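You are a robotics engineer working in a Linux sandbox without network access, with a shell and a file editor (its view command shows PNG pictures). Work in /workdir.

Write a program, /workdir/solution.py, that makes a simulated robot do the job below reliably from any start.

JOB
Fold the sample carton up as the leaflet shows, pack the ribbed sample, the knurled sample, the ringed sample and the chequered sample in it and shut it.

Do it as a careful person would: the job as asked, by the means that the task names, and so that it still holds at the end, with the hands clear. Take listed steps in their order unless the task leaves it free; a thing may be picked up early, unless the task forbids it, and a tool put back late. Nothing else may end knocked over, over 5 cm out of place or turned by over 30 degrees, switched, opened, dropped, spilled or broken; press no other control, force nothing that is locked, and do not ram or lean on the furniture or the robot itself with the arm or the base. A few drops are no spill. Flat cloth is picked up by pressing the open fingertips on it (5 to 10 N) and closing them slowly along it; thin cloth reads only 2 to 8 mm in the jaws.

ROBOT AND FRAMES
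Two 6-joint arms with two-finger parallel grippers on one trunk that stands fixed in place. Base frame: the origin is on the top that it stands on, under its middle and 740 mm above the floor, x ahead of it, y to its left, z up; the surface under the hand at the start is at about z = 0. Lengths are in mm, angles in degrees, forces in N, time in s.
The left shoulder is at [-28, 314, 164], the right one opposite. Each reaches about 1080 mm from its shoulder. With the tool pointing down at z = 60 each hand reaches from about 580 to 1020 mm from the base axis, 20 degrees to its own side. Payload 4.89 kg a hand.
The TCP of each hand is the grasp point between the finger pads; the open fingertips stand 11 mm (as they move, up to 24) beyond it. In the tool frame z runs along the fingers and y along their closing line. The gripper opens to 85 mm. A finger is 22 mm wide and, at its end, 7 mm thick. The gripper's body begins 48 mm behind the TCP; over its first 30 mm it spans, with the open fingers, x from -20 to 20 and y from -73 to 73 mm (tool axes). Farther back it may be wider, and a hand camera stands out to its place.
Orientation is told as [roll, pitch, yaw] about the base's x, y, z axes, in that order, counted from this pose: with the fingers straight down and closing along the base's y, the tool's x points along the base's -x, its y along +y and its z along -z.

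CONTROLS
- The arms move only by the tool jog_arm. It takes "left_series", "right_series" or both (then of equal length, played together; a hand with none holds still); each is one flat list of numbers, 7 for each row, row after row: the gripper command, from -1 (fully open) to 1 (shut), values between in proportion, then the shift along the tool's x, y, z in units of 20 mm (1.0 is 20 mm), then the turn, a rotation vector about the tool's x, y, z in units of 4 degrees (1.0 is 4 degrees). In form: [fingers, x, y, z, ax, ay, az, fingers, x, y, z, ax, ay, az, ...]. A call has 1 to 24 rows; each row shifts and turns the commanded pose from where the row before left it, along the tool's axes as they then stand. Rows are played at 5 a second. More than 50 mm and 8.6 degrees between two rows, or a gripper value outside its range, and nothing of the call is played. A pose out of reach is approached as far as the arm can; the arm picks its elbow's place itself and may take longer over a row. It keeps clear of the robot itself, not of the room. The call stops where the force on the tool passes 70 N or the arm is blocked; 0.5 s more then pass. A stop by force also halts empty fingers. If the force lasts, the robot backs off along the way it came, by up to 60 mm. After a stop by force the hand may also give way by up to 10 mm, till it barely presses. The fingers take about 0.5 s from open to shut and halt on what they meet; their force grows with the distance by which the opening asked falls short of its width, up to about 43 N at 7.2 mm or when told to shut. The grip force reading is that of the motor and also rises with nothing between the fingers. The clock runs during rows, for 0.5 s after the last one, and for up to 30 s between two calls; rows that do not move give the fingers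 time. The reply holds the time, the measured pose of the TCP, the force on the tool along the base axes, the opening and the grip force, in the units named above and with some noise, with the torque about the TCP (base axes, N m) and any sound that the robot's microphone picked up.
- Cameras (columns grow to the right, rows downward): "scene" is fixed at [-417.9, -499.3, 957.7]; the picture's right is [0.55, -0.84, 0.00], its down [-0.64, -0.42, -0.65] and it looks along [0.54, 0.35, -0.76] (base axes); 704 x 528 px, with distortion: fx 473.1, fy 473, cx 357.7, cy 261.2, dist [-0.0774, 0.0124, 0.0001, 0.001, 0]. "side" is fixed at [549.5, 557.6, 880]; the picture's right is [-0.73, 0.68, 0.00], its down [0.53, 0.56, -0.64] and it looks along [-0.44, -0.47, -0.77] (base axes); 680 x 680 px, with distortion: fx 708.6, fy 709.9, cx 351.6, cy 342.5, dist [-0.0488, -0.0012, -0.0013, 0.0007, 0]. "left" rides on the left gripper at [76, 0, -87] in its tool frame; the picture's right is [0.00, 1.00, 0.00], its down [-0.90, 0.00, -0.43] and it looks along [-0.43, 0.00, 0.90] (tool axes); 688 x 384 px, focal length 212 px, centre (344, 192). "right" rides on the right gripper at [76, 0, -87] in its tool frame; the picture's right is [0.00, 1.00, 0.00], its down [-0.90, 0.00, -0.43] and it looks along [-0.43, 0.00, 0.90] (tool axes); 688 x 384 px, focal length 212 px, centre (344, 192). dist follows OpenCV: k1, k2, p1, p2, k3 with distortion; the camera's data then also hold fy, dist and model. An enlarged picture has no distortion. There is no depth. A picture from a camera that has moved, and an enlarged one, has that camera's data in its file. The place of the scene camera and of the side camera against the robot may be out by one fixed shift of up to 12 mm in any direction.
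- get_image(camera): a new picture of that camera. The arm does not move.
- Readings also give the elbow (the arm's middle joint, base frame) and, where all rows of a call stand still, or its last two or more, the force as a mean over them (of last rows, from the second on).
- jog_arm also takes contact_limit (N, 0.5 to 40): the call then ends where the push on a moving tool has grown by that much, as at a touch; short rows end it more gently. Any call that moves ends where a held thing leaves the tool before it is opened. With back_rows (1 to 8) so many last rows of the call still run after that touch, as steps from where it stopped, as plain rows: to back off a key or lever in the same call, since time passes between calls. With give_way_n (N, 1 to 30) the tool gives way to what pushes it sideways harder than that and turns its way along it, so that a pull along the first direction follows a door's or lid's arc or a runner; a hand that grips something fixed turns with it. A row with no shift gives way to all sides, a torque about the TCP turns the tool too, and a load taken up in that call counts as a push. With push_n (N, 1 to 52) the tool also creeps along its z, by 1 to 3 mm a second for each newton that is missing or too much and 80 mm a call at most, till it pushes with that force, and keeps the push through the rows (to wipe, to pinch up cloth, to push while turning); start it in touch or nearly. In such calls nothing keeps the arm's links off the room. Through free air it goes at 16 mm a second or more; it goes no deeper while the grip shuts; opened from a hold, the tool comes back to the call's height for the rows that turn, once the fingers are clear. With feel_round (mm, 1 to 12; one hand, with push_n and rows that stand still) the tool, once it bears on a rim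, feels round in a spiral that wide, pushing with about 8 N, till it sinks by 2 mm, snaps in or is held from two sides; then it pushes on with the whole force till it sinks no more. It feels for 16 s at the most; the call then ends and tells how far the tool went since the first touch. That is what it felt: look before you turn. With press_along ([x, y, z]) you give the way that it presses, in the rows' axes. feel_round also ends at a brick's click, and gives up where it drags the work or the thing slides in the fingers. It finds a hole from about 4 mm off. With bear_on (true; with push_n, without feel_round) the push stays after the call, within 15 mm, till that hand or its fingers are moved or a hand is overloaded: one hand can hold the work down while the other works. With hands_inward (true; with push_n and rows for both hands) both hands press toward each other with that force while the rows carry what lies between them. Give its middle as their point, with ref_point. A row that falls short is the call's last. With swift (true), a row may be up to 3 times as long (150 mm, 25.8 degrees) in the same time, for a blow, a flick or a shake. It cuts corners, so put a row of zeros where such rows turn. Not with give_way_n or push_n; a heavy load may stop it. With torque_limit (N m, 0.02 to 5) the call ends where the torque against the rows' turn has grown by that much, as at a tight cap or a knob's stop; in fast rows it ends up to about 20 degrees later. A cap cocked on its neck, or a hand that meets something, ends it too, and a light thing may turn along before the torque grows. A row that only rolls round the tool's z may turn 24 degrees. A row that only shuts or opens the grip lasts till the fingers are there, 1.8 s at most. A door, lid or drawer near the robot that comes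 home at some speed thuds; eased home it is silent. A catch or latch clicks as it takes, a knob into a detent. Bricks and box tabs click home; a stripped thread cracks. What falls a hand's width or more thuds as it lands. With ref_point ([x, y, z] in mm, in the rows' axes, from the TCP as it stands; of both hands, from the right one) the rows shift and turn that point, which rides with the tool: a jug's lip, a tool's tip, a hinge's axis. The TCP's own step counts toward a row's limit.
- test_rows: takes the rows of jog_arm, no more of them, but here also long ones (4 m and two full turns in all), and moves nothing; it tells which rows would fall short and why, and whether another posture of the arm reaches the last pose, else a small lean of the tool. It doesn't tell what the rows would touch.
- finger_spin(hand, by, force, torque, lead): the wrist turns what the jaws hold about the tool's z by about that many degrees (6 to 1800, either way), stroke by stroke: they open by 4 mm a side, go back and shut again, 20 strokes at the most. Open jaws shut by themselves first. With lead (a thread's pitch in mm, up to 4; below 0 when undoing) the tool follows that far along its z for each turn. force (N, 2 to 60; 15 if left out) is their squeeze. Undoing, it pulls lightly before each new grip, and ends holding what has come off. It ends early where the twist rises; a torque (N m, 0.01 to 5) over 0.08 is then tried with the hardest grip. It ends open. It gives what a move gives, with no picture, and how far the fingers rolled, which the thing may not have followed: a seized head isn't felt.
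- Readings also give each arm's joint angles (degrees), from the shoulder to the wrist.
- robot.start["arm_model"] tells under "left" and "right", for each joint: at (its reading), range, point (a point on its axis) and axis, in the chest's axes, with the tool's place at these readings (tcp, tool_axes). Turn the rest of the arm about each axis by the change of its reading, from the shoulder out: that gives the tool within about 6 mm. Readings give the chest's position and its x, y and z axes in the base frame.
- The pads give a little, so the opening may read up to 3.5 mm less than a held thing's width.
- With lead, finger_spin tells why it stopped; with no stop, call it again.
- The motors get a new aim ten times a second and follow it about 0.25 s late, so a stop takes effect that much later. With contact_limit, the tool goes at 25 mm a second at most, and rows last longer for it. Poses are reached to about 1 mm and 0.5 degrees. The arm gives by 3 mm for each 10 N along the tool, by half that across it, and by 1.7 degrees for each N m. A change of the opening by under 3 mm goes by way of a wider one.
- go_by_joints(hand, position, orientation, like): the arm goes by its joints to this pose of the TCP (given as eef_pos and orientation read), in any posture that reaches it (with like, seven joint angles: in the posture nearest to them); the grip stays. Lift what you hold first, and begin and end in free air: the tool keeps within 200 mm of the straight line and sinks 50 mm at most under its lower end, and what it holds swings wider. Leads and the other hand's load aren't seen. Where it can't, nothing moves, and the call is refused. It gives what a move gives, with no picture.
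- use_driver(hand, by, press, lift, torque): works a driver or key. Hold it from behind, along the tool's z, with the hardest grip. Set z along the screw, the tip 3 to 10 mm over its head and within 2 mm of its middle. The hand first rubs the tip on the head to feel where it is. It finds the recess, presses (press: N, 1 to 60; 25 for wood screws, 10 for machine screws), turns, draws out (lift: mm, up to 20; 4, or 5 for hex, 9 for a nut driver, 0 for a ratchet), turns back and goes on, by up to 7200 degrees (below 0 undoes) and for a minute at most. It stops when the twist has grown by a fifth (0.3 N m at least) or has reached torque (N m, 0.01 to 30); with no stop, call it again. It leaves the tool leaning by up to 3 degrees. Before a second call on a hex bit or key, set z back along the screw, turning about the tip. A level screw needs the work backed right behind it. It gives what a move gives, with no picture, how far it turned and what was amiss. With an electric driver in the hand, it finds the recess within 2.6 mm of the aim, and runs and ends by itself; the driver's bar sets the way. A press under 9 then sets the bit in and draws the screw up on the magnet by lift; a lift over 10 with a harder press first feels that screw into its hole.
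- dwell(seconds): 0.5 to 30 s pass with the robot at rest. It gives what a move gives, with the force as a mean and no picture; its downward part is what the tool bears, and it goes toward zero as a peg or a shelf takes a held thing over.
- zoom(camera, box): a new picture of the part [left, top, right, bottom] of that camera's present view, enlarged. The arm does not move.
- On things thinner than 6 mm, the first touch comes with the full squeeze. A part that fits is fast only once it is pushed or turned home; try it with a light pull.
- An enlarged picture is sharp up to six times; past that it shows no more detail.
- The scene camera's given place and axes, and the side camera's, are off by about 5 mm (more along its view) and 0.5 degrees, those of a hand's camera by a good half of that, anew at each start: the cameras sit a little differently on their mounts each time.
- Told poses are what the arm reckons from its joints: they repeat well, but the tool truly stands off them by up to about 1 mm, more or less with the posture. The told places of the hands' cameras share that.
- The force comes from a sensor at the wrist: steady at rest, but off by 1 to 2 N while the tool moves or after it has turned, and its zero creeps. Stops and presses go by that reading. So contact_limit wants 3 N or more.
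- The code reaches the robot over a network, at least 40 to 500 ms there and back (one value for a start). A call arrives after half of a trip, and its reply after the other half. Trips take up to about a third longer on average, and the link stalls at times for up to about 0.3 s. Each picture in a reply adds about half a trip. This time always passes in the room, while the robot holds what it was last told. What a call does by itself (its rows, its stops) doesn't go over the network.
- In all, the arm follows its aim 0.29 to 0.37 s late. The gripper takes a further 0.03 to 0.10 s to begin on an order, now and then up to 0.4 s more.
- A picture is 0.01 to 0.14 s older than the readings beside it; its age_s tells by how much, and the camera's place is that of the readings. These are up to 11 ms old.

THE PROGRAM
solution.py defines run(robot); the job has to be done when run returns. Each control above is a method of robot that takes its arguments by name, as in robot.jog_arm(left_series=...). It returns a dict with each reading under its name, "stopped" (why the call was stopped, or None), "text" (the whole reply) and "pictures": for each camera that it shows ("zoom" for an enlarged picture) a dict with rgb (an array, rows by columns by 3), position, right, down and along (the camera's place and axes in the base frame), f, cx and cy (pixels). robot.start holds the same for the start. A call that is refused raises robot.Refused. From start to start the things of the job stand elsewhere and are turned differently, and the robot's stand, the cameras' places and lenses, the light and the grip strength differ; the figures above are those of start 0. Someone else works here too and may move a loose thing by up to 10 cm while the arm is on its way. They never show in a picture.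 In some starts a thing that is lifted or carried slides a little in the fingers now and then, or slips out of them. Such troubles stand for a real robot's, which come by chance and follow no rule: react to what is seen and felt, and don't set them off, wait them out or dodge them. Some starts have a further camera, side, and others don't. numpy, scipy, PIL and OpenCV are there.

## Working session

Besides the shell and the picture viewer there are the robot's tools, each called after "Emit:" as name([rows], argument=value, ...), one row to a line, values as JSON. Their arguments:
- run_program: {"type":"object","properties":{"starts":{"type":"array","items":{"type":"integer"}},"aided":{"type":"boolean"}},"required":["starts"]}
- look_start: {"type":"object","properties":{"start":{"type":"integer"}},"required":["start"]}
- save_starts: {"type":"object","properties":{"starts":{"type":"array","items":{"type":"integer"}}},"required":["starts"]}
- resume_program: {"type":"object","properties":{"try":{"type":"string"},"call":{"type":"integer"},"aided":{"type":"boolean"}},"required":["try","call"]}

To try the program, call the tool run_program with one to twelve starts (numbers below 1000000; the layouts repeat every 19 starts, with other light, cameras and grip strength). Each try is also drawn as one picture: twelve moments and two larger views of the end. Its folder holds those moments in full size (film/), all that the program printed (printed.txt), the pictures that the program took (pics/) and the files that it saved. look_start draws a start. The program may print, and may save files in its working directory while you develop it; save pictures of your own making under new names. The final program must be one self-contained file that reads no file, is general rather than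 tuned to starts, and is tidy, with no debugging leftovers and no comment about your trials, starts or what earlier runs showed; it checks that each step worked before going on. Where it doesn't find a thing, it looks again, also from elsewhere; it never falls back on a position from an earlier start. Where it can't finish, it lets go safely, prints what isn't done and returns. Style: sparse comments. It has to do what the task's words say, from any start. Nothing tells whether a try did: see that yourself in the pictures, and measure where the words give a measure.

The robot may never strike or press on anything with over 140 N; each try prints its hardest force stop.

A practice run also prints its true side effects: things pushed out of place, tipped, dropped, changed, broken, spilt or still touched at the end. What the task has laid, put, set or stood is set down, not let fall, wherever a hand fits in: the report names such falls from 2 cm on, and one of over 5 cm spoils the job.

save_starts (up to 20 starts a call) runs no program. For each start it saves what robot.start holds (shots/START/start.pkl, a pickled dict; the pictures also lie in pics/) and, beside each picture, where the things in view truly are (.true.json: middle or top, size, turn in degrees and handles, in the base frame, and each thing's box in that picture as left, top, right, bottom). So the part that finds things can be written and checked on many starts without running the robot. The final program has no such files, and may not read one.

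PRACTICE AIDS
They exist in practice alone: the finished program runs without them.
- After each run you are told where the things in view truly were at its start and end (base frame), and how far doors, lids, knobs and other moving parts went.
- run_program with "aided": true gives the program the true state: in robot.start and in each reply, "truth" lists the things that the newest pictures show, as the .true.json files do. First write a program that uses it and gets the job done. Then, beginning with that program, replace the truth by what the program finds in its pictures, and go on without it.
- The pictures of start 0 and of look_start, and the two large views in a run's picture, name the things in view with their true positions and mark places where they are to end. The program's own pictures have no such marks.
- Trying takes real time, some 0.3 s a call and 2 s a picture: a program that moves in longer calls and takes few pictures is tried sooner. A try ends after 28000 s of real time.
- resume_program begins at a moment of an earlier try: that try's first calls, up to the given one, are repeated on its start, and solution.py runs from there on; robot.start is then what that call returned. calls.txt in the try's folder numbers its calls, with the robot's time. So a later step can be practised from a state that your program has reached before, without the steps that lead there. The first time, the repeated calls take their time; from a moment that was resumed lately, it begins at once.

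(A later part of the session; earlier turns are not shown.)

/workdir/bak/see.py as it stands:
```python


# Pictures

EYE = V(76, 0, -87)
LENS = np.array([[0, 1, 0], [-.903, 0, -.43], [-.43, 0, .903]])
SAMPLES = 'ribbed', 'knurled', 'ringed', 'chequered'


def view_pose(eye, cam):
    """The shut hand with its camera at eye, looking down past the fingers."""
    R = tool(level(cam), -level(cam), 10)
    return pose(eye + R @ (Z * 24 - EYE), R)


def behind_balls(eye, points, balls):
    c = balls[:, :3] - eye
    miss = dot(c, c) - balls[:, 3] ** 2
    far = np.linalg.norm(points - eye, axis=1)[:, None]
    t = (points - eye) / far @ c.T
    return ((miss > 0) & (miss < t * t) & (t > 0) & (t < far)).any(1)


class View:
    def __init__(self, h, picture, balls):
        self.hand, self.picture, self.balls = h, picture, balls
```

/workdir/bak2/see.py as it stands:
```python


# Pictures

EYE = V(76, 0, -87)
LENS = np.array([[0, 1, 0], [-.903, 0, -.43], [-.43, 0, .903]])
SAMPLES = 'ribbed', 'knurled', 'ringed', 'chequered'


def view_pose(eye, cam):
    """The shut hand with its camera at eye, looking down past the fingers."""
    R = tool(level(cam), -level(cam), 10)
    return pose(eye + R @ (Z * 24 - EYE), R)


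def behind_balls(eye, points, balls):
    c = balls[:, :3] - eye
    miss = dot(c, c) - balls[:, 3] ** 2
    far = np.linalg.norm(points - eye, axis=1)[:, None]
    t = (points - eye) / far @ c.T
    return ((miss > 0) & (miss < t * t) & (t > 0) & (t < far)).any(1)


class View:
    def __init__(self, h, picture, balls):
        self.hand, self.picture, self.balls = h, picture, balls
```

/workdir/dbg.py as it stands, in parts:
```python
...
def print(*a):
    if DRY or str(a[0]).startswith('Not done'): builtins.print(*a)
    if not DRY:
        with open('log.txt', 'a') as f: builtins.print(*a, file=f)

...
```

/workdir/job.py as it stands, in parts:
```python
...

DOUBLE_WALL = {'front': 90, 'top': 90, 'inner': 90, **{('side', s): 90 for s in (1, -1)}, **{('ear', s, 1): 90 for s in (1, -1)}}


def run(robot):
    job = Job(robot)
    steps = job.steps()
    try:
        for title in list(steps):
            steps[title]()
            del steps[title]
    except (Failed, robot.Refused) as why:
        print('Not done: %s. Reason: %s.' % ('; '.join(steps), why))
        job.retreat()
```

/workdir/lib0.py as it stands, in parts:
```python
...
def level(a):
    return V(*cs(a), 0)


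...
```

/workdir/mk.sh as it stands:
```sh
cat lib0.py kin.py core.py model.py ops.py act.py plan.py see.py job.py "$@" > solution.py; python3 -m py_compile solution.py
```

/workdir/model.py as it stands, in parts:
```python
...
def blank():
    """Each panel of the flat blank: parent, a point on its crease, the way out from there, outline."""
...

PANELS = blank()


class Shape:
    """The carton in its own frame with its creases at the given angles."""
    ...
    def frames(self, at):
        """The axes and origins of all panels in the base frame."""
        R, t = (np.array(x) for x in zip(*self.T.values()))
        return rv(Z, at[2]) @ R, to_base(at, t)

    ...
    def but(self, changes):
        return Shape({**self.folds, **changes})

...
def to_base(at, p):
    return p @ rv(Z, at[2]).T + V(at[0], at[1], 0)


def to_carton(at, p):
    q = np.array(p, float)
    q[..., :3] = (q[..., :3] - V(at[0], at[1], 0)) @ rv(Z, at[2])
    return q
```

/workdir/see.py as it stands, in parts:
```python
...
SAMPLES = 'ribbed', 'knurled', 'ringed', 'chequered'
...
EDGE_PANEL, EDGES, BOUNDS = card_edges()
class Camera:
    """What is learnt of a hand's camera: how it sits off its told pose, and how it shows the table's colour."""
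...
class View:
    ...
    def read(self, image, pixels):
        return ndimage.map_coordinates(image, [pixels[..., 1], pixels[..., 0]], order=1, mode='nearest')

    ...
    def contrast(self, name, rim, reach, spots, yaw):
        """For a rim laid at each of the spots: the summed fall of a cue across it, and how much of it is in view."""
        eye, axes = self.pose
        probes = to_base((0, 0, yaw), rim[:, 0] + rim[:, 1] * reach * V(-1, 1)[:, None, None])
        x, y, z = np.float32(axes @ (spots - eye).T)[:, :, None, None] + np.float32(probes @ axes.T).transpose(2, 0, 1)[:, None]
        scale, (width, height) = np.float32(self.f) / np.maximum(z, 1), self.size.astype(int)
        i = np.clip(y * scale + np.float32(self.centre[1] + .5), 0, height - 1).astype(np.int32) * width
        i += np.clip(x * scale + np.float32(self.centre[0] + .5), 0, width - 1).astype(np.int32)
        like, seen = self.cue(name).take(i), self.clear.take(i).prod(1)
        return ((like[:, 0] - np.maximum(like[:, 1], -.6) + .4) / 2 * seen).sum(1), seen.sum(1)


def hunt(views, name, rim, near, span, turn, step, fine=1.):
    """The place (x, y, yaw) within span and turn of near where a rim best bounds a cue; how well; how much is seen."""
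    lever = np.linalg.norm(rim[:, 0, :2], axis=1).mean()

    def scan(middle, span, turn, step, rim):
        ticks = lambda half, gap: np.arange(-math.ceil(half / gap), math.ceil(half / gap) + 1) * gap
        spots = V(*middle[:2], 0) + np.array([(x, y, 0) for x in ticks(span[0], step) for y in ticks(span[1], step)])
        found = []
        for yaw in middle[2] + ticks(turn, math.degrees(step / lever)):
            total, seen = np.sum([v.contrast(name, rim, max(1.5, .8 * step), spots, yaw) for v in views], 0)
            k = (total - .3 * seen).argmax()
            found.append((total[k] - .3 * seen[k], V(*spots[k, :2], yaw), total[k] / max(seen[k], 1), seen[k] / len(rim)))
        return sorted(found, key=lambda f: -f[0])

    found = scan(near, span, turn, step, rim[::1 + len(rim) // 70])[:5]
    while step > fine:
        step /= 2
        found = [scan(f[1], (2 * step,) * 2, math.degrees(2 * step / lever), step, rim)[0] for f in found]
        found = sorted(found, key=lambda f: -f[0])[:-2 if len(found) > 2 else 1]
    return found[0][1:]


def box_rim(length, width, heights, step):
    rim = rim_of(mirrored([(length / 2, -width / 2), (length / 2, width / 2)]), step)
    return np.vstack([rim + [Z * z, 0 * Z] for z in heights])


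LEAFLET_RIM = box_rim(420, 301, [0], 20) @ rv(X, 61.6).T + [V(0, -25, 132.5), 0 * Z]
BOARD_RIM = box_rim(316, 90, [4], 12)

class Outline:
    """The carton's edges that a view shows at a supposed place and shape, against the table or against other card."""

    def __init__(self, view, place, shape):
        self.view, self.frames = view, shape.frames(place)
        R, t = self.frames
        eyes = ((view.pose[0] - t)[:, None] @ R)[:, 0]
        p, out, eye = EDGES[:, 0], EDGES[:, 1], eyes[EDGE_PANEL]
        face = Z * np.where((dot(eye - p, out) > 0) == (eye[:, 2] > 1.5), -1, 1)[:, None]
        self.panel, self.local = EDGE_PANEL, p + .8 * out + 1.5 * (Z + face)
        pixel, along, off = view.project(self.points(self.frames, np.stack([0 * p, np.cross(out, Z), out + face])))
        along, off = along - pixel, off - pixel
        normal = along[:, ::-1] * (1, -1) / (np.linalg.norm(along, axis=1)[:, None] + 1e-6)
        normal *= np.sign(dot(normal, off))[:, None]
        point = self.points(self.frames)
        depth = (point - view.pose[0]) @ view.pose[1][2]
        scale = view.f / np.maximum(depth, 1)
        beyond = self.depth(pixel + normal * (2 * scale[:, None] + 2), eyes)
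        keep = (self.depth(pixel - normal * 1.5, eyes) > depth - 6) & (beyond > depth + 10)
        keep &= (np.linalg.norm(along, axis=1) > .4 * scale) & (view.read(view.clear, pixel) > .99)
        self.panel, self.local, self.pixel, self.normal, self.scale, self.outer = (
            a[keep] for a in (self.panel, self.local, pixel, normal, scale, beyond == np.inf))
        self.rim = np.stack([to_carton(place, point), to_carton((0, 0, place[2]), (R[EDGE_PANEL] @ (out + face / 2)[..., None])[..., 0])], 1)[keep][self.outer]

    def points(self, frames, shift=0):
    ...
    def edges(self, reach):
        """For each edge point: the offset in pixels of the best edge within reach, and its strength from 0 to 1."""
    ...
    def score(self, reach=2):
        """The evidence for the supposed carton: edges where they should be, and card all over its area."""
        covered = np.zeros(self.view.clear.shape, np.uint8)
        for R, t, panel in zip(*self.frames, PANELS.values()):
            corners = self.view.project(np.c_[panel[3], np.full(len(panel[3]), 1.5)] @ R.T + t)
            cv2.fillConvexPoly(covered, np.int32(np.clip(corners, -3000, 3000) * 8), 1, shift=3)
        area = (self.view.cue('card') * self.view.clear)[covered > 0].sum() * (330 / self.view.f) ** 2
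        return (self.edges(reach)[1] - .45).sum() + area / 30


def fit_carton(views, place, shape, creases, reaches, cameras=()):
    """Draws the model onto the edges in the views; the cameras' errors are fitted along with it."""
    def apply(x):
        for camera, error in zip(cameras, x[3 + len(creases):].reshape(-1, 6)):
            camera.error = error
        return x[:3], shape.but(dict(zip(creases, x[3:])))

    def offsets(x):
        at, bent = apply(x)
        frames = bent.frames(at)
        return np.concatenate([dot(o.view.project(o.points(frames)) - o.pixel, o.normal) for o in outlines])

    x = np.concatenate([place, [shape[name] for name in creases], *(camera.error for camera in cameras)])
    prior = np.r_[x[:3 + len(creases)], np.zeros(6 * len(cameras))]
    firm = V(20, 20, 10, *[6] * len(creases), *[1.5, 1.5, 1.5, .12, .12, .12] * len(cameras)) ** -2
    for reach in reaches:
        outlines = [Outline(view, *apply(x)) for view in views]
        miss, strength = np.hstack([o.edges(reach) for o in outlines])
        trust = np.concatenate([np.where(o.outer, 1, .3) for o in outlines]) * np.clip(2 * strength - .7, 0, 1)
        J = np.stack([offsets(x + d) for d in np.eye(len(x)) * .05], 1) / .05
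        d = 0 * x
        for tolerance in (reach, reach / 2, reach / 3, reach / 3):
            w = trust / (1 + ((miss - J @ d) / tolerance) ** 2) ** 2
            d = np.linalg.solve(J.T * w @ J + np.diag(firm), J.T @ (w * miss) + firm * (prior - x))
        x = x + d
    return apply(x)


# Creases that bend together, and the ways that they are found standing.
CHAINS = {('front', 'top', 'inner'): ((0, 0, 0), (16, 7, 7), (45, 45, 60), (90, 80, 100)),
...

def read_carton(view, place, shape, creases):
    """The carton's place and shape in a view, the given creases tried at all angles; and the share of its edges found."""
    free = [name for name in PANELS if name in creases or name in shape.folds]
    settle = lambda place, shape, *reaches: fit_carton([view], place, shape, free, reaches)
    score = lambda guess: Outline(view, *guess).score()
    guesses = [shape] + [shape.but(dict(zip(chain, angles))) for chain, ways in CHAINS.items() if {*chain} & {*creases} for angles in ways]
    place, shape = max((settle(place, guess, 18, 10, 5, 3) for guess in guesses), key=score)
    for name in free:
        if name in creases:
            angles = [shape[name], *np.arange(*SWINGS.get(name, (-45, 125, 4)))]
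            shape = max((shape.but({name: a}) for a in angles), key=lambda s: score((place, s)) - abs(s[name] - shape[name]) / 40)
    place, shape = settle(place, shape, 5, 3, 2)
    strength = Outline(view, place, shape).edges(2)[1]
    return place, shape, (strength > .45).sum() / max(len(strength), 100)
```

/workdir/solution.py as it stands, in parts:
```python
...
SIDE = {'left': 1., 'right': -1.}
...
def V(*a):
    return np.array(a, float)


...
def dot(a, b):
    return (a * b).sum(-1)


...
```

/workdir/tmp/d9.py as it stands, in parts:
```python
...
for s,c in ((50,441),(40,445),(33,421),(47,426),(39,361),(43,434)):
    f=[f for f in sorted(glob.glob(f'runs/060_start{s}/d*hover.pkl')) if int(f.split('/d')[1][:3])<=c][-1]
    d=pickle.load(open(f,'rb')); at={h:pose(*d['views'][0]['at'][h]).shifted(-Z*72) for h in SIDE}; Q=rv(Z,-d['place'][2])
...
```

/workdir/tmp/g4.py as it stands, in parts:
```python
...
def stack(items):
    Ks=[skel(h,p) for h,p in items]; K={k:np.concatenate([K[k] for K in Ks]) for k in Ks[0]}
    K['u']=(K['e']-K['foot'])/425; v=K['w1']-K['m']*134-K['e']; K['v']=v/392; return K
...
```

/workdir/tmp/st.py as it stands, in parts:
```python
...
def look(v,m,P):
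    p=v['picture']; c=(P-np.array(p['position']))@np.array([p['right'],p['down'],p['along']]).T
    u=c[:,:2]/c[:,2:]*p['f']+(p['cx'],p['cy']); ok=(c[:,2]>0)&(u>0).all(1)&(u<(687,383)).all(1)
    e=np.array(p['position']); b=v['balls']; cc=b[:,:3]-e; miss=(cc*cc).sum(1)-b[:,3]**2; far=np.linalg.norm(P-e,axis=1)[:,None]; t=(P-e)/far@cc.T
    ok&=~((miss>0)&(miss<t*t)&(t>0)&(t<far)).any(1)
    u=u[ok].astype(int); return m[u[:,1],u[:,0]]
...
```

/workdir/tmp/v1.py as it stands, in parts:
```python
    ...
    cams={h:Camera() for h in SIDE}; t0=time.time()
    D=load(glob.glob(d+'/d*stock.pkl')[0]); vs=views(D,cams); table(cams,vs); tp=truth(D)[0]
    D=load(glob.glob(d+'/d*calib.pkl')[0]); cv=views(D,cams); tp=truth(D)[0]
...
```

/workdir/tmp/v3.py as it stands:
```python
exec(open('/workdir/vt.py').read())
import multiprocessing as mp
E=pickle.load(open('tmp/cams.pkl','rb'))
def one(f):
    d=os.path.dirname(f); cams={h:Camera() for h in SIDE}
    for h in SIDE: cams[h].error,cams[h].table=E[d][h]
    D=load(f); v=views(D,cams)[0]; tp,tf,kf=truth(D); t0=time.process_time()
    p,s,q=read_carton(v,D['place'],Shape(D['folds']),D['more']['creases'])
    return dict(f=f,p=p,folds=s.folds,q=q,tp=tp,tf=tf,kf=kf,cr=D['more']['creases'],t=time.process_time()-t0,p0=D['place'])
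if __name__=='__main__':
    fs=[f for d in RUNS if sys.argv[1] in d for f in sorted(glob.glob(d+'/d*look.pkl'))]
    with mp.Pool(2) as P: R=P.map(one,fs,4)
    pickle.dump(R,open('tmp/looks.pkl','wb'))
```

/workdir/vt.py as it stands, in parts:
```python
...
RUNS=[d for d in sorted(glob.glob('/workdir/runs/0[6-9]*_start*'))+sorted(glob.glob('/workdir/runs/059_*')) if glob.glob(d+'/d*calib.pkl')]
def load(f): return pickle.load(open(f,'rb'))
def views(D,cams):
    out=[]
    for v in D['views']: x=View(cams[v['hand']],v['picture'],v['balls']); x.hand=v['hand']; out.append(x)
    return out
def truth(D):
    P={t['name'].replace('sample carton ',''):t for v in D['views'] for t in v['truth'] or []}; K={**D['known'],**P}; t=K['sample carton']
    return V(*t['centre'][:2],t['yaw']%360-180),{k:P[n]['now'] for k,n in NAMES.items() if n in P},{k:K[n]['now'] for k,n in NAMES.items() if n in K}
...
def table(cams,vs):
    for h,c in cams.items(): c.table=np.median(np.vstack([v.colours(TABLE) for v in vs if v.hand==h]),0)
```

View /workdir/tmp/v.png

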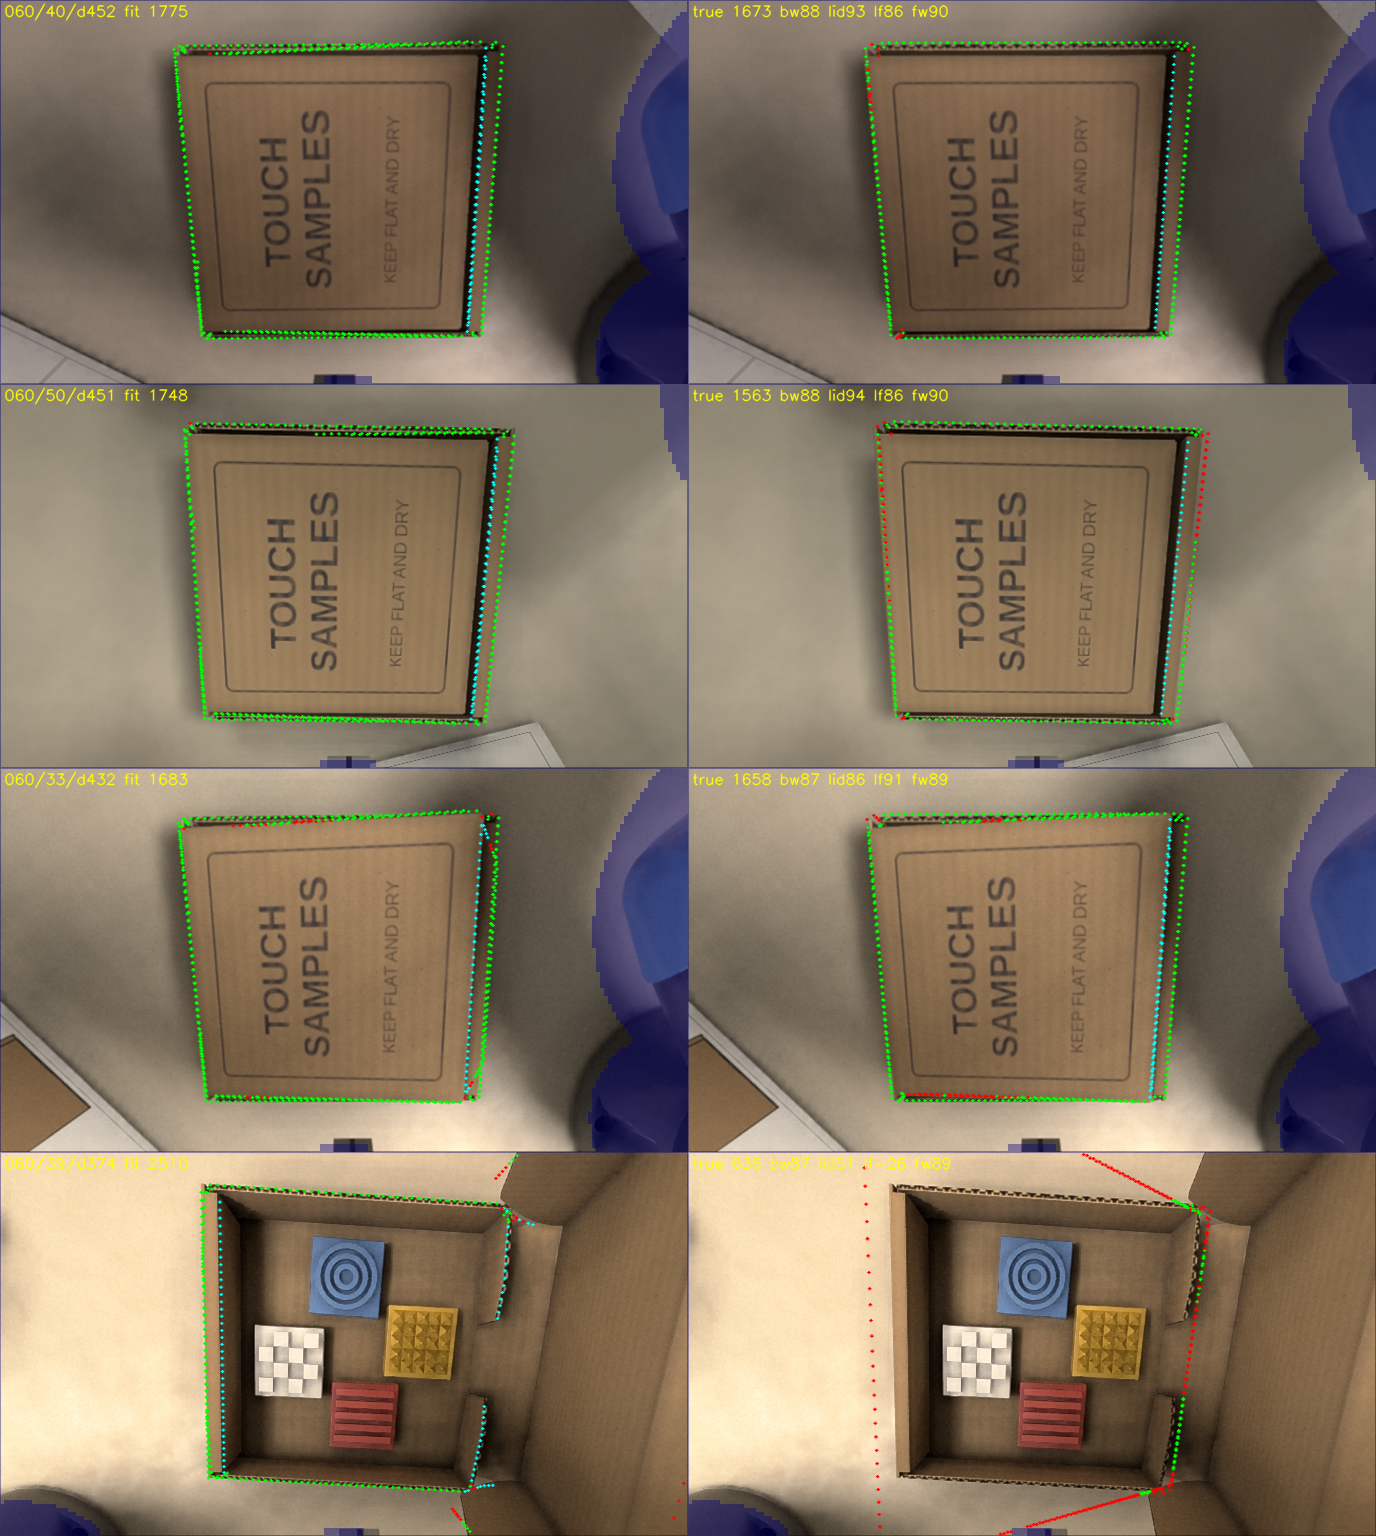

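```bash
cd /workdir && python3 - <<'EOF'
def sub(f, a, b):
    s = open(f).read(); assert s.count(a) == 1, (f, a); open(f, 'w').write(s.replace(a, b))
sub('see.py', """        self.rim = np.stack([to_carton(place, point), to_carton((0, 0, place[2]), (R[EDGE_PANEL] @ (out + face / 2)[..., None])[..., 0])], 1)[keep][self.outer]
""", """        apart = (self.pixel[:, None] - self.pixel) / self.scale[:, None, None]
        across, along = dot(apart, self.normal[:, None]), dot(apart, self.normal[:, None, ::-1] * (1, -1))
        self.share = 1 / (np.clip(1.5 - abs(across) / 2, 0, 1) * np.clip(1 - abs(along) / 4, 0, 1)).sum(1)
""")
sub('see.py', "return (self.edges(reach)[1] - .45).sum() + area / 30", "return (self.edges(reach)[1] - .45) @ self.share + area / 30")
sub('see.py', "np.where(o.outer, 1, .3) for o in outlines]", "np.where(o.outer, 1, .3) * o.share for o in outlines]")
sub('see.py', "(-45, 125, 4)", "(-60, 125, 4)")
sub('see.py', """    free = [name for name in PANELS if name in creases or name in shape.folds]
""", """    loose = {*creases, *shape.folds} - ({*DOUBLE_WALL} if latched else set())
    free = [name for name in PANELS if name in loose]
""")
sub('see.py', "def read_carton(view, place, shape, creases):", "def read_carton(view, place, shape, creases, latched):")
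sub('see.py', "if {*chain} & {*creases} for angles", "if {*chain} & {*creases} & loose for angles")
sub('see.py', """

class Outline:""", """

def carton_rim(shape):
    \"\"\"The edges that can part the carton from the table.\"\"\"
    inner = ((EDGES[:, 0] + 6 * EDGES[:, 1])[:, :2] @ BOUNDS[:, :2] + BOUNDS[:, 2:]).max(2).min(0) < 0
    R, t = (a[EDGE_PANEL] for a in shape.frames(0 * Z))
    rim = EDGES @ R.transpose(0, 2, 1) + np.stack([t, 0 * t], 1)
    return (rim if shape.raised else rim[~inner])[::2]


class Outline:""")
s = open('job.py').read()
a = s.index("DOUBLE_WALL = {"); b = s.index("def run(robot)")
open('job.py', 'w').write(s[:a] + s[b:])
sub('model.py', "PANELS = blank()\n", """PANELS = blank()
DOUBLE_WALL = {'front': 90, 'top': 80, 'inner': 100, **{('side', s): 88 for s in (1, -1)},
               **{('ear', s, t): 90 if t > 0 else 86 for s in (1, -1) for t in (1, -1)}}
""")
sub('tmp/v3.py', "p,s,q=read_carton(v,D['place'],Shape(D['folds']),D['more']['creases'])", "la=D['folds'].get('inner',0)>95 and D['folds'].get('top',0)>75; p,s,q=read_carton(v,D['place'],Shape(D['folds']).but(DOUBLE_WALL if la else {}),D['more']['creases'],la)")
EOF
cat > tmp/v6.py <<'EOF'
exec(open('/workdir/vt.py').read())
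import multiprocessing as mp
def one(d):
    cams={h:Camera() for h in SIDE}; t0=time.process_time()
    D=load(glob.glob(d+'/d*stock.pkl')[0]); vs=views(D,cams); table(cams,vs); tp=truth(D)[0]; out=d[14:].replace('_start','/')
    wrap=lambda e,m:V(e[0],e[1],(e[2]+m/2)%m-m/2)
    fmt=lambda e,q,n:' | %3.0f %3.0f %2.0f q%.2f n%.1f'%(*e,q,n)
    p,q,n=hunt(vs,'card',carton_rim(Shape({})),V(210,50,0),(240,400),180,16,2); out+=fmt(wrap(p-tp,360),q,n)
    p,q,n=hunt(vs,'paper',LEAFLET_RIM,V(400,0,-90),(200,400),90,20,3); out+=fmt(wrap(p-D['blocks'][0][:3],360),q,n)
    b,q,n=hunt(vs,'board',BOARD_RIM,V(250,-100,0),(300,500),90,20,3); out+=fmt(wrap(b-D['blocks'][1][:3],180),q,n)
    for name in SAMPLES:
        p,q,n=hunt(vs,name,box_rim(46,46,(7,25),8),b,(170,170),45,10); out+=fmt(wrap(p-D['samples'][name][:3],90),q,n)[:-5]
    return out+' %.0fs'%(time.process_time()-t0)
if __name__=='__main__':
    with mp.Pool(2) as P: print('\n'.join(P.map(one,RUNS[:24],1)))
EOF
export OMP_NUM_THREADS=1 OPENBLAS_NUM_THREADS=1; time python3 tmp/v6.py; grep -h "again\|Not done\|Error\|END" drydir/tmp/dry/*.txt | cut -c1-100 | tr '\n' ' '
```

```text
060/33 |  -1  10  0 q0.51 n1.4 |   6   4 -2 q0.30 n3.3 |  -2   4  1 q0.50 n2.8 |   0   4 -2 q0.43 |  -2   3  0 q0.43 |  -0   5 -1 q0.42 |   0   6 -1 q0.41 1s
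060/39 |   3   0 -0 q0.40 n2.8 |   2   1  0 q0.36 n3.0 |   1  -2 -0 q0.48 n3.7 |  -1  -1 -1 q0.38 |  -0  -4  4 q0.36 |   1  -2  0 q0.38 |   3  -3  0 q0.34 1s
060/40 |  -6  -4  1 q0.50 n1.9 |   1  -2  0 q0.36 n3.2 |   2 -11  1 q0.37 n3.7 |  -1  -5 -2 q0.38 |  -2  -5 -1 q0.33 |  -2  -4  3 q0.36 |  -2  -4  2 q0.34 1s
060/41 |  -3  -4 -0 q0.50 n2.1 |   5  -3  0 q0.36 n3.2 |  -3  -1 -1 q0.57 n2.6 |   3   1  2 q0.46 |  -0  -2 -1 q0.39 |  -1  -1  0 q0.38 |  -3  -6 -3 q0.38 1s
060/42 |  -7  -2 -0 q0.50 n2.0 |  -4  -4 -0 q0.33 n3.1 |  -6  -4  1 q0.52 n4.0 |  -5  -4  1 q0.39 |  -5  -3 -4 q0.35 |  -4  -4 -0 q0.41 |  -6  -3  2 q0.43 1s
060/43 |   1  -4 -0 q0.41 n2.7 |   2  -4 -1 q0.32 n3.1 |  -6  -8 -1 q0.43 n3.0 |  -2  -6 -1 q0.42 |   2  -2  1 q0.37 |   0   2 -5 q0.35 |   2   1 -1 q0.35 1s
060/44 |   0   0 -0 q0.54 n3.4 |   2   0 -1 q0.36 n3.2 |  -2  -2 -0 q0.61 n3.8 |   0   0 -0 q0.41 |   1  -4  2 q0.38 |  -2   1  4 q0.36 |  -3  -5 -2 q0.36 1s
060/45 |  -1  -5  0 q0.52 n1.4 |   0  -6 -0 q0.32 n3.4 |  -3  -7 -0 q0.50 n2.5 |  -1  -6 -3 q0.42 |  -1  -7 -4 q0.41 |   0  -7  6 q0.42 | 261 127  3 q0.27 1s
060/47 |  -7   0  0 q0.41 n2.0 |   2  -2 -1 q0.32 n3.1 |  -9  -1  0 q0.52 n3.8 |  -6   2 -5 q0.37 |   0   0  3 q0.35 |  -8  -1  2 q0.37 |  -7   1  0 q0.37 1s
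060/48 |  -8  -1 -0 q0.43 n2.2 |  -0  -0  1 q0.35 n3.2 |   3  -1 -1 q0.46 n2.8 |  -4   2 -6 q0.35 |  -5  -4 -2 q0.32 |   2   2 -3 q0.35 |   3   2 -1 q0.54 1s
060/50 |  -6   2 -0 q0.56 n2.2 |  -2  -0  0 q0.34 n3.0 | -68  12  1 q0.53 n3.1 |  -4   1  1 q0.43 |  -6  -1 -0 q0.42 |  -6   2 -4 q0.39 |  -6   4 -0 q0.37 1s
060/54 |   6   4 -0 q0.37 n2.5 |   4  -2 -0 q0.33 n3.1 |  -4  -6  0 q0.45 n2.5 |  -2  -5  3 q0.44 |  -1  -8  1 q0.40 |   5   4 -5 q0.36 |   2   3 -1 q0.37 1s
059/31 |   0  -4 -0 q0.55 n2.3 |   3  -3 -1 q0.38 n2.9 |   0  -6 -1 q0.53 n3.7 |   1  -3 -1 q0.42 |  -1  -7 -3 q0.39 |   1  -4 -1 q0.38 |   5  -4 -1 q0.36 1s
059/32 |  -3   1 -0 q0.63 n1.9 |   0   0  0 q0.33 n3.4 |  -4  -2  0 q0.56 n3.2 |  -4  -1 -2 q0.41 |  -4  -2 -3 q0.41 |  -5  -1 -4 q0.41 |  -2   1 -2 q0.44 1s
059/33 |  -1  10  0 q0.51 n1.4 |   3   1 -2 q0.30 n3.4 |  -2   4  1 q0.49 n2.8 |   1   4 -1 q0.44 |  -2   4 -2 q0.43 |  -0   4  2 q0.41 |   0   6 -2 q0.42 1s
059/34 |  -7   4  1 q0.46 n2.9 |  -1   6  1 q0.33 n3.1 |  -5   0 -0 q0.65 n3.1 |  -4   2  1 q0.43 |  -5  -1 -2 q0.39 |  -8   1  2 q0.42 |  -4   1 -3 q0.39 1s
059/35 |  -2   2  0 q0.55 n2.4 |   2   1  0 q0.37 n3.1 |  -4   1  0 q0.57 n2.5 |   2   4 -2 q0.44 |   1   0 -0 q0.39 |  -2   0 -5 q0.42 |   2  -0 -1 q0.38 1s
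059/36 |   0  -4 -0 q0.44 n2.4 |   8  -4  1 q0.34 n3.1 |  -4  -5 -0 q0.41 n3.8 |  -2  -3  2 q0.35 |   0  -8  3 q0.34 |  -1   0 -1 q0.35 |   2   0 -0 q0.36 1s
059/37 |  -3  -1 -1 q0.45 n2.0 |   0  -4 -0 q0.33 n3.1 |  -5  -5 -0 q0.59 n2.8 |   1  -5  0 q0.45 |  -2  -6  2 q0.37 |  -1  -5 -0 q0.39 |  -1  -4  0 q0.36 1s
059/38 |  -4  -1  0 q0.55 n1.5 |  -2  -6  1 q0.32 n3.3 |  -4  -7  1 q0.61 n3.1 |  -2  -5 -5 q0.44 |  -2  -6  3 q0.38 |  -3  -6  2 q0.40 |  -3  -6 -1 q0.44 1s
059/39 |   3   0 -0 q0.41 n2.8 |   2   1  0 q0.36 n2.9 |  -2  -2 -0 q0.49 n3.7 |  -2  -1  2 q0.38 |  -0  -6 -1 q0.37 |   0  -2  0 q0.39 |   1  -3  1 q0.34 1s
059/44 |   0   0 -0 q0.55 n3.4 |   2   0  0 q0.35 n3.2 |   0  -2 -0 q0.58 n3.8 |   0   1  3 q0.41 |  -1  -5 -1 q0.38 |  -1   1  1 q0.36 |  -3  -5 -3 q0.35 1s
059/46 |   1  -3 -0 q0.54 n2.5 |   2  -3 -0 q0.36 n3.3 |  -0  -5 -0 q0.56 n4.0 |  -0  -4 -0 q0.41 |   0  -4 -0 q0.39 |  -0  -4  5 q0.41 |   1  -2 -3 q0.39 2s
059/49 |  -4  -1 -0 q0.46 n2.3 |  -0  -3 -0 q0.33 n3.2 |  -3  -4  0 q0.54 n3.8 |  -4  -3  0 q0.40 |  -3  -4 -0 q0.37 |  -1  -3 -3 q0.40 |  -2  -3  1 q0.41 1s
END 959 END 782 END 881 END 814 END 836 END 870 END 967 END 930 END 911 END 836 Trying again: the arms cannot get at the knurled Trying again: the arms cannot get at the knurled Trying again: the arms cannot get at the knurled Trying again: the arms cannot get at the knurled Trying again: the arms cannot get at the knurled Trying again: the arms cannot get at the knurled Trying again: the arms cannot get at the knurled Trying again: the arms cannot get at the knurled Trying again: the arms cannot get at the knurled Trying again: the arms cannot get at the knurled Trying again: the arms cannot get at the knurled Not done pack the samples not all samples are in the carton END 724 END 932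 END 860 real	0m24.023s
user	0m31.764s
sys	0m0.587s
```

```bash
cd /workdir && python3 - <<'EOF'
def sub(f, a, b):
    s = open(f).read(); assert s.count(a) == 1, (f, a); open(f, 'w').write(s.replace(a, b))
sub('see.py', """        probes = to_base((0, 0, yaw),""", """        reach += 1.6 * eye[2] / self.f
        probes = to_base((0, 0, yaw),""")
sub('see.py', "v.contrast(name, rim, max(1.5, .8 * step), spots, yaw)", "v.contrast(name, rim, .7 * step, spots, yaw)")
sub('tmp/v6.py', "    cams={h:Camera() for h in SIDE}; t0=time.process_time()\n", "    cams={h:Camera() for h in SIDE}; t0=time.process_time()\n    for h in SIDE: cams[h].error=load('tmp/cams.pkl')[d][h][0]\n")
sub('tmp/v6.py', "out+=fmt(wrap(p-D['samples'][name][:3],90),q,n)[:-5]", "out+=fmt(wrap(p-D['samples'][name][:3],90),q,n)[:-5]\n    out+=' NEG'+''.join(' %.2f/%.1f'%hunt(vs,name,box_rim(46,46,(7,25),8),V(250,200,0),(300,250),45,10)[1:] for name in SAMPLES)")
EOF
export OMP_NUM_THREADS=1 OPENBLAS_NUM_THREADS=1; time python3 tmp/v6.py | sed 's/  */ /g'; grep -l "Not done" drydir/tmp/dry/*.txt
```

```text
060/33 | -3 0 0 q0.96 n1.4 | 0 1 -0 q0.53 n3.2 | -2 -3 1 q0.90 n2.8 | -0 -0 1 q0.67 | -1 -2 0 q0.69 | 1 -0 1 q0.73 | -1 1 -1 q0.71 NEG 0.00/0.0 0.00/0.0 0.00/0.0 0.37/4.0 2s
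060/39 | 1 2 -0 q0.92 n2.8 | 2 1 0 q0.56 n2.9 | -62 -15 -0 q0.73 n3.1 | -1 -1 2 q0.72 | 0 -2 -2 q0.69 | -0 -1 2 q0.71 | -1 1 1 q0.56 NEG 0.00/0.0 0.00/0.0 0.00/0.0 0.34/4.0 2s
060/40 | -4 -2 1 q0.95 n1.9 | 1 0 1 q0.60 n3.2 | -0 -3 1 q0.80 n3.7 | -0 -2 -1 q0.72 | 1 -3 3 q0.67 | 1 -2 -1 q0.70 | 0 -2 2 q0.65 NEG 0.00/0.0 0.00/0.0 0.00/0.0 0.33/3.7 2s
060/41 | -1 0 -0 q0.96 n2.1 | 2 -0 0 q0.59 n3.2 | -1 -1 0 q0.83 n2.6 | -0 -1 -1 q0.73 | 1 -1 0 q0.66 | 2 -1 2 q0.73 | 0 0 -1 q0.72 NEG 0.00/0.0 0.00/0.0 0.00/0.0 0.34/3.8 2s
060/42 | -3 0 -1 q0.93 n1.9 | -4 -2 -0 q0.52 n3.1 | -3 -2 1 q0.91 n4.0 | -1 -1 1 q0.71 | -1 -3 -2 q0.67 | -0 -2 -0 q0.73 | -2 -0 1 q0.75 NEG 0.00/0.0 0.00/0.0 0.00/0.0 0.33/4.0 2s
060/43 | -1 2 -0 q0.94 n2.6 | 5 -4 0 q0.55 n2.9 | -4 -2 0 q0.89 n3.0 | -1 1 -3 q0.71 | -1 -2 0 q0.77 | -1 -1 0 q0.70 | -0 -0 0 q0.70 NEG 0.00/0.0 0.00/0.0 0.00/0.0 0.37/3.0 2s
060/44 | -2 0 -0 q0.90 n3.3 | -0 -2 0 q0.62 n3.1 | -5 -2 -0 q0.86 n3.7 | -1 0 -1 q0.76 | -2 -2 -2 q0.73 | -3 -1 1 q0.68 | -2 -2 -0 q0.58 NEG 0.00/0.0 0.00/0.0 0.00/0.0 0.36/4.0 2s
060/45 | -3 -1 1 q0.97 n1.4 | 0 1 -0 q0.45 n3.4 | -1 -2 -0 q0.78 n2.5 | -1 -0 2 q0.74 | -0 -3 1 q0.73 | 2 -1 6 q0.70 | 263 130 -4 q0.37 NEG 0.00/0.0 0.00/0.0 0.00/0.0 0.32/4.0 2s
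060/47 | -1 2 0 q0.94 n2.0 | 2 0 -1 q0.49 n3.1 | -1 -1 0 q0.85 n3.8 | -1 1 -1 q0.74 | 0 0 -3 q0.72 | -1 1 2 q0.71 | -1 -0 -2 q0.68 NEG 0.00/0.0 0.00/0.0 0.00/0.0 0.34/3.2 2s
060/48 | -2 -1 0 q0.92 n2.2 | 2 -3 1 q0.59 n3.1 | -72 -11 2 q0.72 n2.1 | 0 -1 -1 q0.75 | 2 -2 0 q0.69 | 2 -3 -4 q0.71 | 0 -2 -4 q0.69 NEG 0.00/0.0 0.00/0.0 0.00/0.0 0.34/3.9 2s
060/50 | -2 2 -0 q0.94 n2.2 | -2 2 -1 q0.57 n2.9 | -62 9 1 q0.77 n3.1 | -0 -1 0 q0.75 | -2 -2 -1 q0.70 | -1 -1 -1 q0.70 | -0 -2 -0 q0.68 NEG 0.00/0.0 0.00/0.0 0.00/0.0 0.35/3.4 2s
060/54 | -2 0 0 q0.92 n2.4 | -0 -2 0 q0.55 n3.1 | -2 -4 1 q0.88 n2.5 | 2 -1 -2 q0.67 | -1 -2 1 q0.58 | 0 -0 -4 q0.72 | 1 2 -1 q0.73 NEG 0.00/0.0 0.00/0.0 0.00/0.0 0.35/4.0 2s
059/31 | 0 0 -1 q0.94 n2.2 | 3 2 -1 q0.59 n3.0 | 0 -1 -1 q0.76 n3.7 | 1 0 2 q0.76 | 0 -1 -0 q0.71 | 1 -0 0 q0.71 | -0 -3 -1 q0.62 NEG 0.00/0.0 0.00/0.0 0.00/0.0 0.33/3.4 2s
059/32 | -1 1 -0 q0.96 n1.8 | 0 -2 0 q0.51 n3.4 | -1 -2 0 q0.82 n3.2 | -1 -1 4 q0.74 | -1 -2 2 q0.73 | -0 -1 1 q0.73 | -0 3 -1 q0.72 NEG 0.00/0.0 0.00/0.0 0.00/0.0 0.37/4.0 2s
059/33 | -1 0 0 q0.96 n1.4 | 0 1 -0 q0.53 n3.2 | -2 -3 1 q0.89 n2.8 | 2 0 -2 q0.67 | -0 -1 -2 q0.66 | 2 -0 2 q0.73 | 0 1 1 q0.72 NEG 0.00/0.0 0.00/0.0 0.00/0.0 0.36/4.0 2s
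059/34 | -1 2 0 q0.94 n2.9 | 2 2 -0 q0.62 n3.1 | -0 -2 1 q0.84 n3.1 | -1 1 1 q0.77 | -1 0 2 q0.71 | -1 1 1 q0.78 | -1 2 -3 q0.76 NEG 0.00/0.0 0.00/0.0 0.00/0.0 0.43/3.6 2s
059/35 | 0 2 -0 q0.95 n2.4 | 2 1 -0 q0.58 n3.2 | -2 -1 0 q0.88 n2.5 | 2 3 1 q0.69 | -1 0 -3 q0.56 | 1 2 -1 q0.75 | 0 4 -2 q0.63 NEG 0.00/0.0 0.00/0.0 0.00/0.0 0.37/4.0 2s
059/36 | -2 0 -0 q0.94 n2.4 | 0 -2 0 q0.56 n3.1 | -4 -3 -0 q0.79 n3.8 | -1 0 0 q0.74 | -1 -1 3 q0.70 | -2 1 -1 q0.72 | -3 1 -3 q0.61 NEG 0.00/0.0 0.00/0.0 0.00/0.0 0.35/3.0 2s
059/37 | -1 1 -0 q0.95 n1.9 | 2 -2 -0 q0.55 n3.1 | -0 -3 -0 q0.82 n2.8 | 1 -1 -3 q0.73 | 0 -1 -4 q0.72 | 0 -2 -3 q0.72 | -1 -0 -1 q0.63 NEG 0.00/0.0 0.00/0.0 0.00/0.0 0.31/4.0 2s
059/38 | -2 1 0 q0.95 n1.4 | 0 -0 1 q0.46 n3.3 | -4 -2 -0 q0.92 n3.1 | 1 0 -9 q0.63 | 0 -3 0 q0.71 | -1 -0 -2 q0.68 | -2 0 3 q0.75 NEG 0.00/0.0 0.00/0.0 0.00/0.0 0.40/4.0 2s
059/39 | 1 2 -0 q0.94 n2.8 | 2 -2 0 q0.58 n2.9 | -62 -15 -0 q0.72 n3.1 | -1 -2 1 q0.73 | 0 -3 -2 q0.68 | -0 -2 0 q0.73 | -2 0 1 q0.56 NEG 0.00/0.0 0.00/0.0 0.00/0.0 0.35/4.0 2s
059/44 | -2 0 -0 q0.90 n3.3 | -0 -2 0 q0.63 n3.1 | -5 -2 -0 q0.85 n3.8 | -1 -0 -1 q0.76 | -1 -2 2 q0.73 | -1 -2 -0 q0.68 | -1 -2 -2 q0.58 NEG 0.00/0.0 0.00/0.0 0.00/0.0 0.36/4.0 2s
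059/46 | 1 -1 -0 q0.97 n2.5 | 2 -3 -0 q0.58 n3.2 | -0 -3 -0 q0.90 n4.0 | -0 -2 -3 q0.72 | -0 -1 1 q0.73 | -1 -1 1 q0.73 | -1 -2 -2 q0.72 NEG 0.00/0.0 0.00/0.0 0.00/0.0 0.38/4.0 2s
059/49 | -2 -1 0 q0.96 n2.2 | 2 -3 1 q0.55 n3.2 | -0 -4 0 q0.88 n3.8 | -2 -3 -1 q0.69 | -1 -2 -0 q0.70 | -0 -2 -3 q0.71 | -1 -3 1 q0.73 NEG 0.00/0.0 0.00/0.0 0.00/0.0 0.36/3.5 2s
drydir/tmp/dry/7.txt
real	0m33.456s
user	0m43.705s
sys	0m0.676s
```

```bash
cd /workdir && grep -n "plan\|again" drydir/tmp/dry/7.txt | tail -16 | head -6; python3 - <<'EOF'
def sub(f, a, b):
    s = open(f).read(); assert s.count(a) == 1, (f, a); open(f, 'w').write(s.replace(a, b))
sub('see.py', '''    """The place (x, y, yaw) within span and turn of near where a rim best bounds a cue; how well; how much is seen."""
    lever = np.linalg.norm(rim[:, 0, :2], axis=1).mean()
''', '''    """The place (x, y, yaw), within span and turn of near, where a rim bounds a cue; None if it does so nowhere."""
    lever, least = np.linalg.norm(rim[:, 0, :2], axis=1).mean(), {'paper': .38, 'card': .45}.get(name, .48)
''')
sub('see.py', """            k = (total - .3 * seen).argmax()
            found.append((total[k] - .3 * seen[k], V(*spots[k, :2], yaw), total[k] / max(seen[k], 1), seen[k] / len(rim)))
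""", """            gain = total - .85 * least * seen
            k = gain.argmax()
            found.append((gain[k], V(*spots[k, :2], yaw), total[k] > least * max(seen[k], .3 * len(rim))))
""")
sub('see.py', "    return found[0][1:]\n", "    return found[0][1] if found[0][2] else None\n")
s = open('see.py').read()
s = s[:s.index('# Creases that bend together')] + '''# The ways that creases which bend together are found standing.
STANCES = {'front': [dict(front=a, top=b, inner=c) for a, b, c in ((0, 0, 0), (16, 7, 7), (45, 45, 60), (90, 80, 100))],
           'back': [dict(back=a, lid=0) for a in (0, 20, 38)],
           'lid': [dict(back=a, lid=b, flap=c) for a, b, c in ((50, 15, 55), (50, 35, 55), (70, 45, 55), (87, 72, 75), (88, 92, 87))]}
SWINGS = {'front': (-6, 100, 2.5), 'top': (-6, 100, 6), 'back': (-4, 100, 1), 'lid': (-15, 98, 1.5)}


def edges_found(views, place, shape, reach=2):
    """The share of the carton's edges that the views show where they should be, and the number of points tried."""
    outlines = [Outline(view, place, shape) for view in views]
    found = np.concatenate([o.edges(reach)[1] > .45 for o in outlines])
    share = np.concatenate([o.share for o in outlines])
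    return found @ share / max(share.sum(), 1), share.sum()


def read_carton(view, place, shape, creases, fixed):
    """The carton's place and shape in a view, with the given creases tried at all angles."""
    free = [name for name in PANELS if name in {*creases, *shape.folds} - {*fixed}]
    doubtful = [name for name in free if name in creases]
    settle = lambda place, shape, *reaches: fit_carton([view], place, shape, free, reaches)
    score = lambda guess: Outline(view, *guess).score()
    guesses = [shape] + [shape.but(stance) for name in doubtful for stance in STANCES.get(name, ())]
    place, shape = max((settle(place, guess, 18, 10, 5, 3) for guess in guesses), key=score)
    for name in doubtful:
        angles = [shape[name], *np.arange(*SWINGS.get(name, (-60, 125, 4)))]
        shape = max((shape.but({name: a}) for a in angles), key=lambda s: score((place, s)) - abs(s[name] - shape[name]) / 20)
    return settle(place, shape, 5, 3, 2)


def carton_moved(views, place, shape):
    """Whether pictures from close by speak against the carton's supposed place."""
    found, tried = edges_found(views, place, shape, 4)
    if tried < 20:
        return False
    other, _ = fit_carton(views, place, shape, [], (24, 12, 6, 4))
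    shift = np.linalg.norm(to_base(other, 80 * np.eye(3)) - to_base(place, 80 * np.eye(3)), axis=1).max()
    return found < .45 or shift > 5 and edges_found(views, other, shape, 4)[0] > found + .12
'''
open('see.py', 'w').write(s)
sub('tmp/v3.py', "p,s,q=read_carton(v,D['place'],Shape(D['folds']).but(DOUBLE_WALL if la else {}),D['more']['creases'],la)", "p,s=read_carton(v,D['place'],Shape(D['folds']).but(DOUBLE_WALL if la else {}),D['more']['creases'],DOUBLE_WALL if la else ()); q,n=edges_found([v],p,s)")
sub('tmp/v3.py', "p0=D['place'])", "p0=D['place'],n=n)")
EOF
cat > tmp/v7.py <<'EOF'
exec(open('/workdir/vt.py').read())
import multiprocessing as mp
E=load('tmp/cams.pkl')
def one(f):
    d=os.path.dirname(f); cams={h:Camera() for h in SIDE}
    for h in SIDE: cams[h].error,cams[h].table=E[d][h]
    D=load(f); vs=views(D,cams); rg=np.random.default_rng(len(f)+D['views'][0]['n']); S=Shape(D['folds']); p=D['place']
    return f,*edges_found(vs,p,S,4),carton_moved(vs,p,S),*[carton_moved(vs,p+level(rg.uniform(0,360))*r,S) for r in (6,12,25,60,100)]
if __name__=='__main__':
    fs=[f for d in RUNS if '060_' in d for f in sorted(glob.glob(d+'/d*hover.pkl')+glob.glob(d+'/d*load.pkl'))]
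    with mp.Pool(2) as P: R=P.map(one,fs,4)
    a=np.array([r[1:] for r in R],float); print(len(a),np.percentile(100*a[:,0],[0,2,10,50]),np.percentile(a[:,1],[0,2,10,50]),100*a[:,2:].mean(0))
    for r in R:
        if r[3] or r[2]<20: print(r[0][14:],'%.2f %.0f'%r[1:3],r[3])
EOF
export OMP_NUM_THREADS=1 OPENBLAS_NUM_THREADS=1; time python3 tmp/v7.py
```

```text
20:[280 t547] plan ('wing', -1) right [153.7  85.   -9. ] cost 0 room 24 legs 1 cpu 0
21:[300 t592] plan ('wing', 1) right [153.7  85.   -9. ] cost 0 room 11 legs 1 cpu 0
22:[317 t630] plan back right [193.7  85.   -9. ] cost 0 room 26 legs 3 cpu 0
23:[328 t643] plan back right [193.7  85.   -9. ] cost 0 room 26 legs 1 cpu 0
24:[344 t677] plan ribbed right [193.7  85.   -9. ] [-0.5  0.  -0.9] legs 1 cpu 0
26:Trying again: the arms cannot get at the knurled
315 [30.1 75.  89.  97.5] [ 78.9 104.6 158.2 268.5] [ 0.6 71.1 96.5 97.8 97.8 99. ]
060_start44/d418_load.pkl 0.71 133 True
060_start44/d449_load.pkl 0.30 144 True
real	2m6.438s
user	2m50.181s
sys	0m2.541s
```

```bash
cd /workdir && cat > tmp/v8.py <<'EOF'
exec(open('/workdir/vt.py').read())
import collections
E=load('tmp/cams.pkl'); A=collections.defaultdict(list)
for d in RUNS[:12]:
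    cams={h:Camera() for h in SIDE}
    for h in SIDE: cams[h].error,cams[h].table=E[d][h]
    for f in sorted(glob.glob(d+'/d*spot.pkl')+glob.glob(d+'/d*look.pkl')):
        D=load(f)
        if D['kind']=='look' and not 20<D['folds'].get('back',0)<60: continue
        v=views(D,cams); T={t['name']:t for t in D['views'][0]['truth']}
        for name in ([D['more']['name']] if D['kind']=='spot' else SAMPLES):
            t=T.get(name+' sample') or D['known'][name+' sample']; tp=V(*t['centre'][:2],t['yaw']); z=t['foot_top_z'][0]
            if D['kind']=='spot': p=hunt(v,name,box_rim(46,46,(z,z+18),8),tp+(13,-22,17),(120,120),45,8,.5)
            else:
                p=hunt(v,name,box_rim(46,46,(3,21),8),D['place'],(64,64),45,8,.5)
                if z>5:
                    if p is not None: print('false',f[14:],name,p)
                    continue
            if p is None: print('miss',f[14:],name,z); continue
            e=p-tp; e[2]=(e[2]+45)%90-45; A[D['kind'],name].append((np.hypot(*e[:2]),abs(e[2])))
            if A[D['kind'],name][-1][0]>4: print('off',f[14:],name,e)
for k,a in sorted(A.items()): print(k,len(a),np.percentile(a,[50,90,100],axis=0).T.tolist().__repr__()[:0],np.percentile(a,[50,90,100],axis=0).T.ravel())
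EOF
export OMP_NUM_THREADS=1 OPENBLAS_NUM_THREADS=1; time python3 tmp/v8.py
```

```text
miss 060_start33/d389_spot.pkl chequered 7.0
off 060_start33/d403_look.pkl chequered [-2.   5.5 -1.1]
miss 060_start33/d413_look.pkl knurled 3.0
miss 060_start39/d323_spot.pkl ringed 7.0
miss 060_start39/d338_spot.pkl chequered 7.0
off 060_start39/d352_look.pkl knurled [ 0.  -4.5  0. ]
miss 060_start40/d408_look.pkl chequered 0.0
miss 060_start41/d374_spot.pkl knurled 7.0
off 060_start42/d397_spot.pkl knurled [ 2.5 -4.   0.7]
off 060_start42/d412_spot.pkl ringed [ 4.5  0.5 -1.5]
off 060_start42/d452_look.pkl knurled [ 0.5 -4.   0. ]
off 060_start42/d452_look.pkl chequered [ 1. -4.  0.]
off 060_start42/d477_look.pkl knurled [-4.  -1.5  2.2]
off 060_start42/d502_look.pkl chequered [ 0.5 -4.   2.2]
miss 060_start43/d401_spot.pkl chequered 7.0
miss 060_start44/d412_spot.pkl knurled 3.0
miss 060_start45/d398_spot.pkl knurled 7.0
miss 060_start47/d418_look.pkl ringed 3.0
miss 060_start54/d323_spot.pkl ribbed 7.0
off 060_start54/d368_spot.pkl chequered [ 4.5  3.  -0.4]
('look', 'chequered') 30  [2.5 3.8 5.9 0.5 1.1 2.2]
('look', 'knurled') 50  [2.1 3.8 4.5 1.  2.2 4.4]
('look', 'ribbed') 78  [1.5 2.2 2.9 0.6 1.8 2.2]
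('look', 'ringed') 39  [1.5 2.5 3.2 1.  1.4 3.3]
('spot', 'chequered') 7  [1.5 4.1 5.4 0.4 0.7 0.7]
('spot', 'knurled') 9  [2.1 3.8 4.7 0.4 0.8 1.2]
('spot', 'ribbed') 12  [1.3 2.5 2.8 0.7 1.4 1.8]
('spot', 'ringed') 8  [2.7 4.1 4.5 0.7 1.8 2.6]
real	0m6.429s
user	0m5.647s
sys	0m0.674s
```

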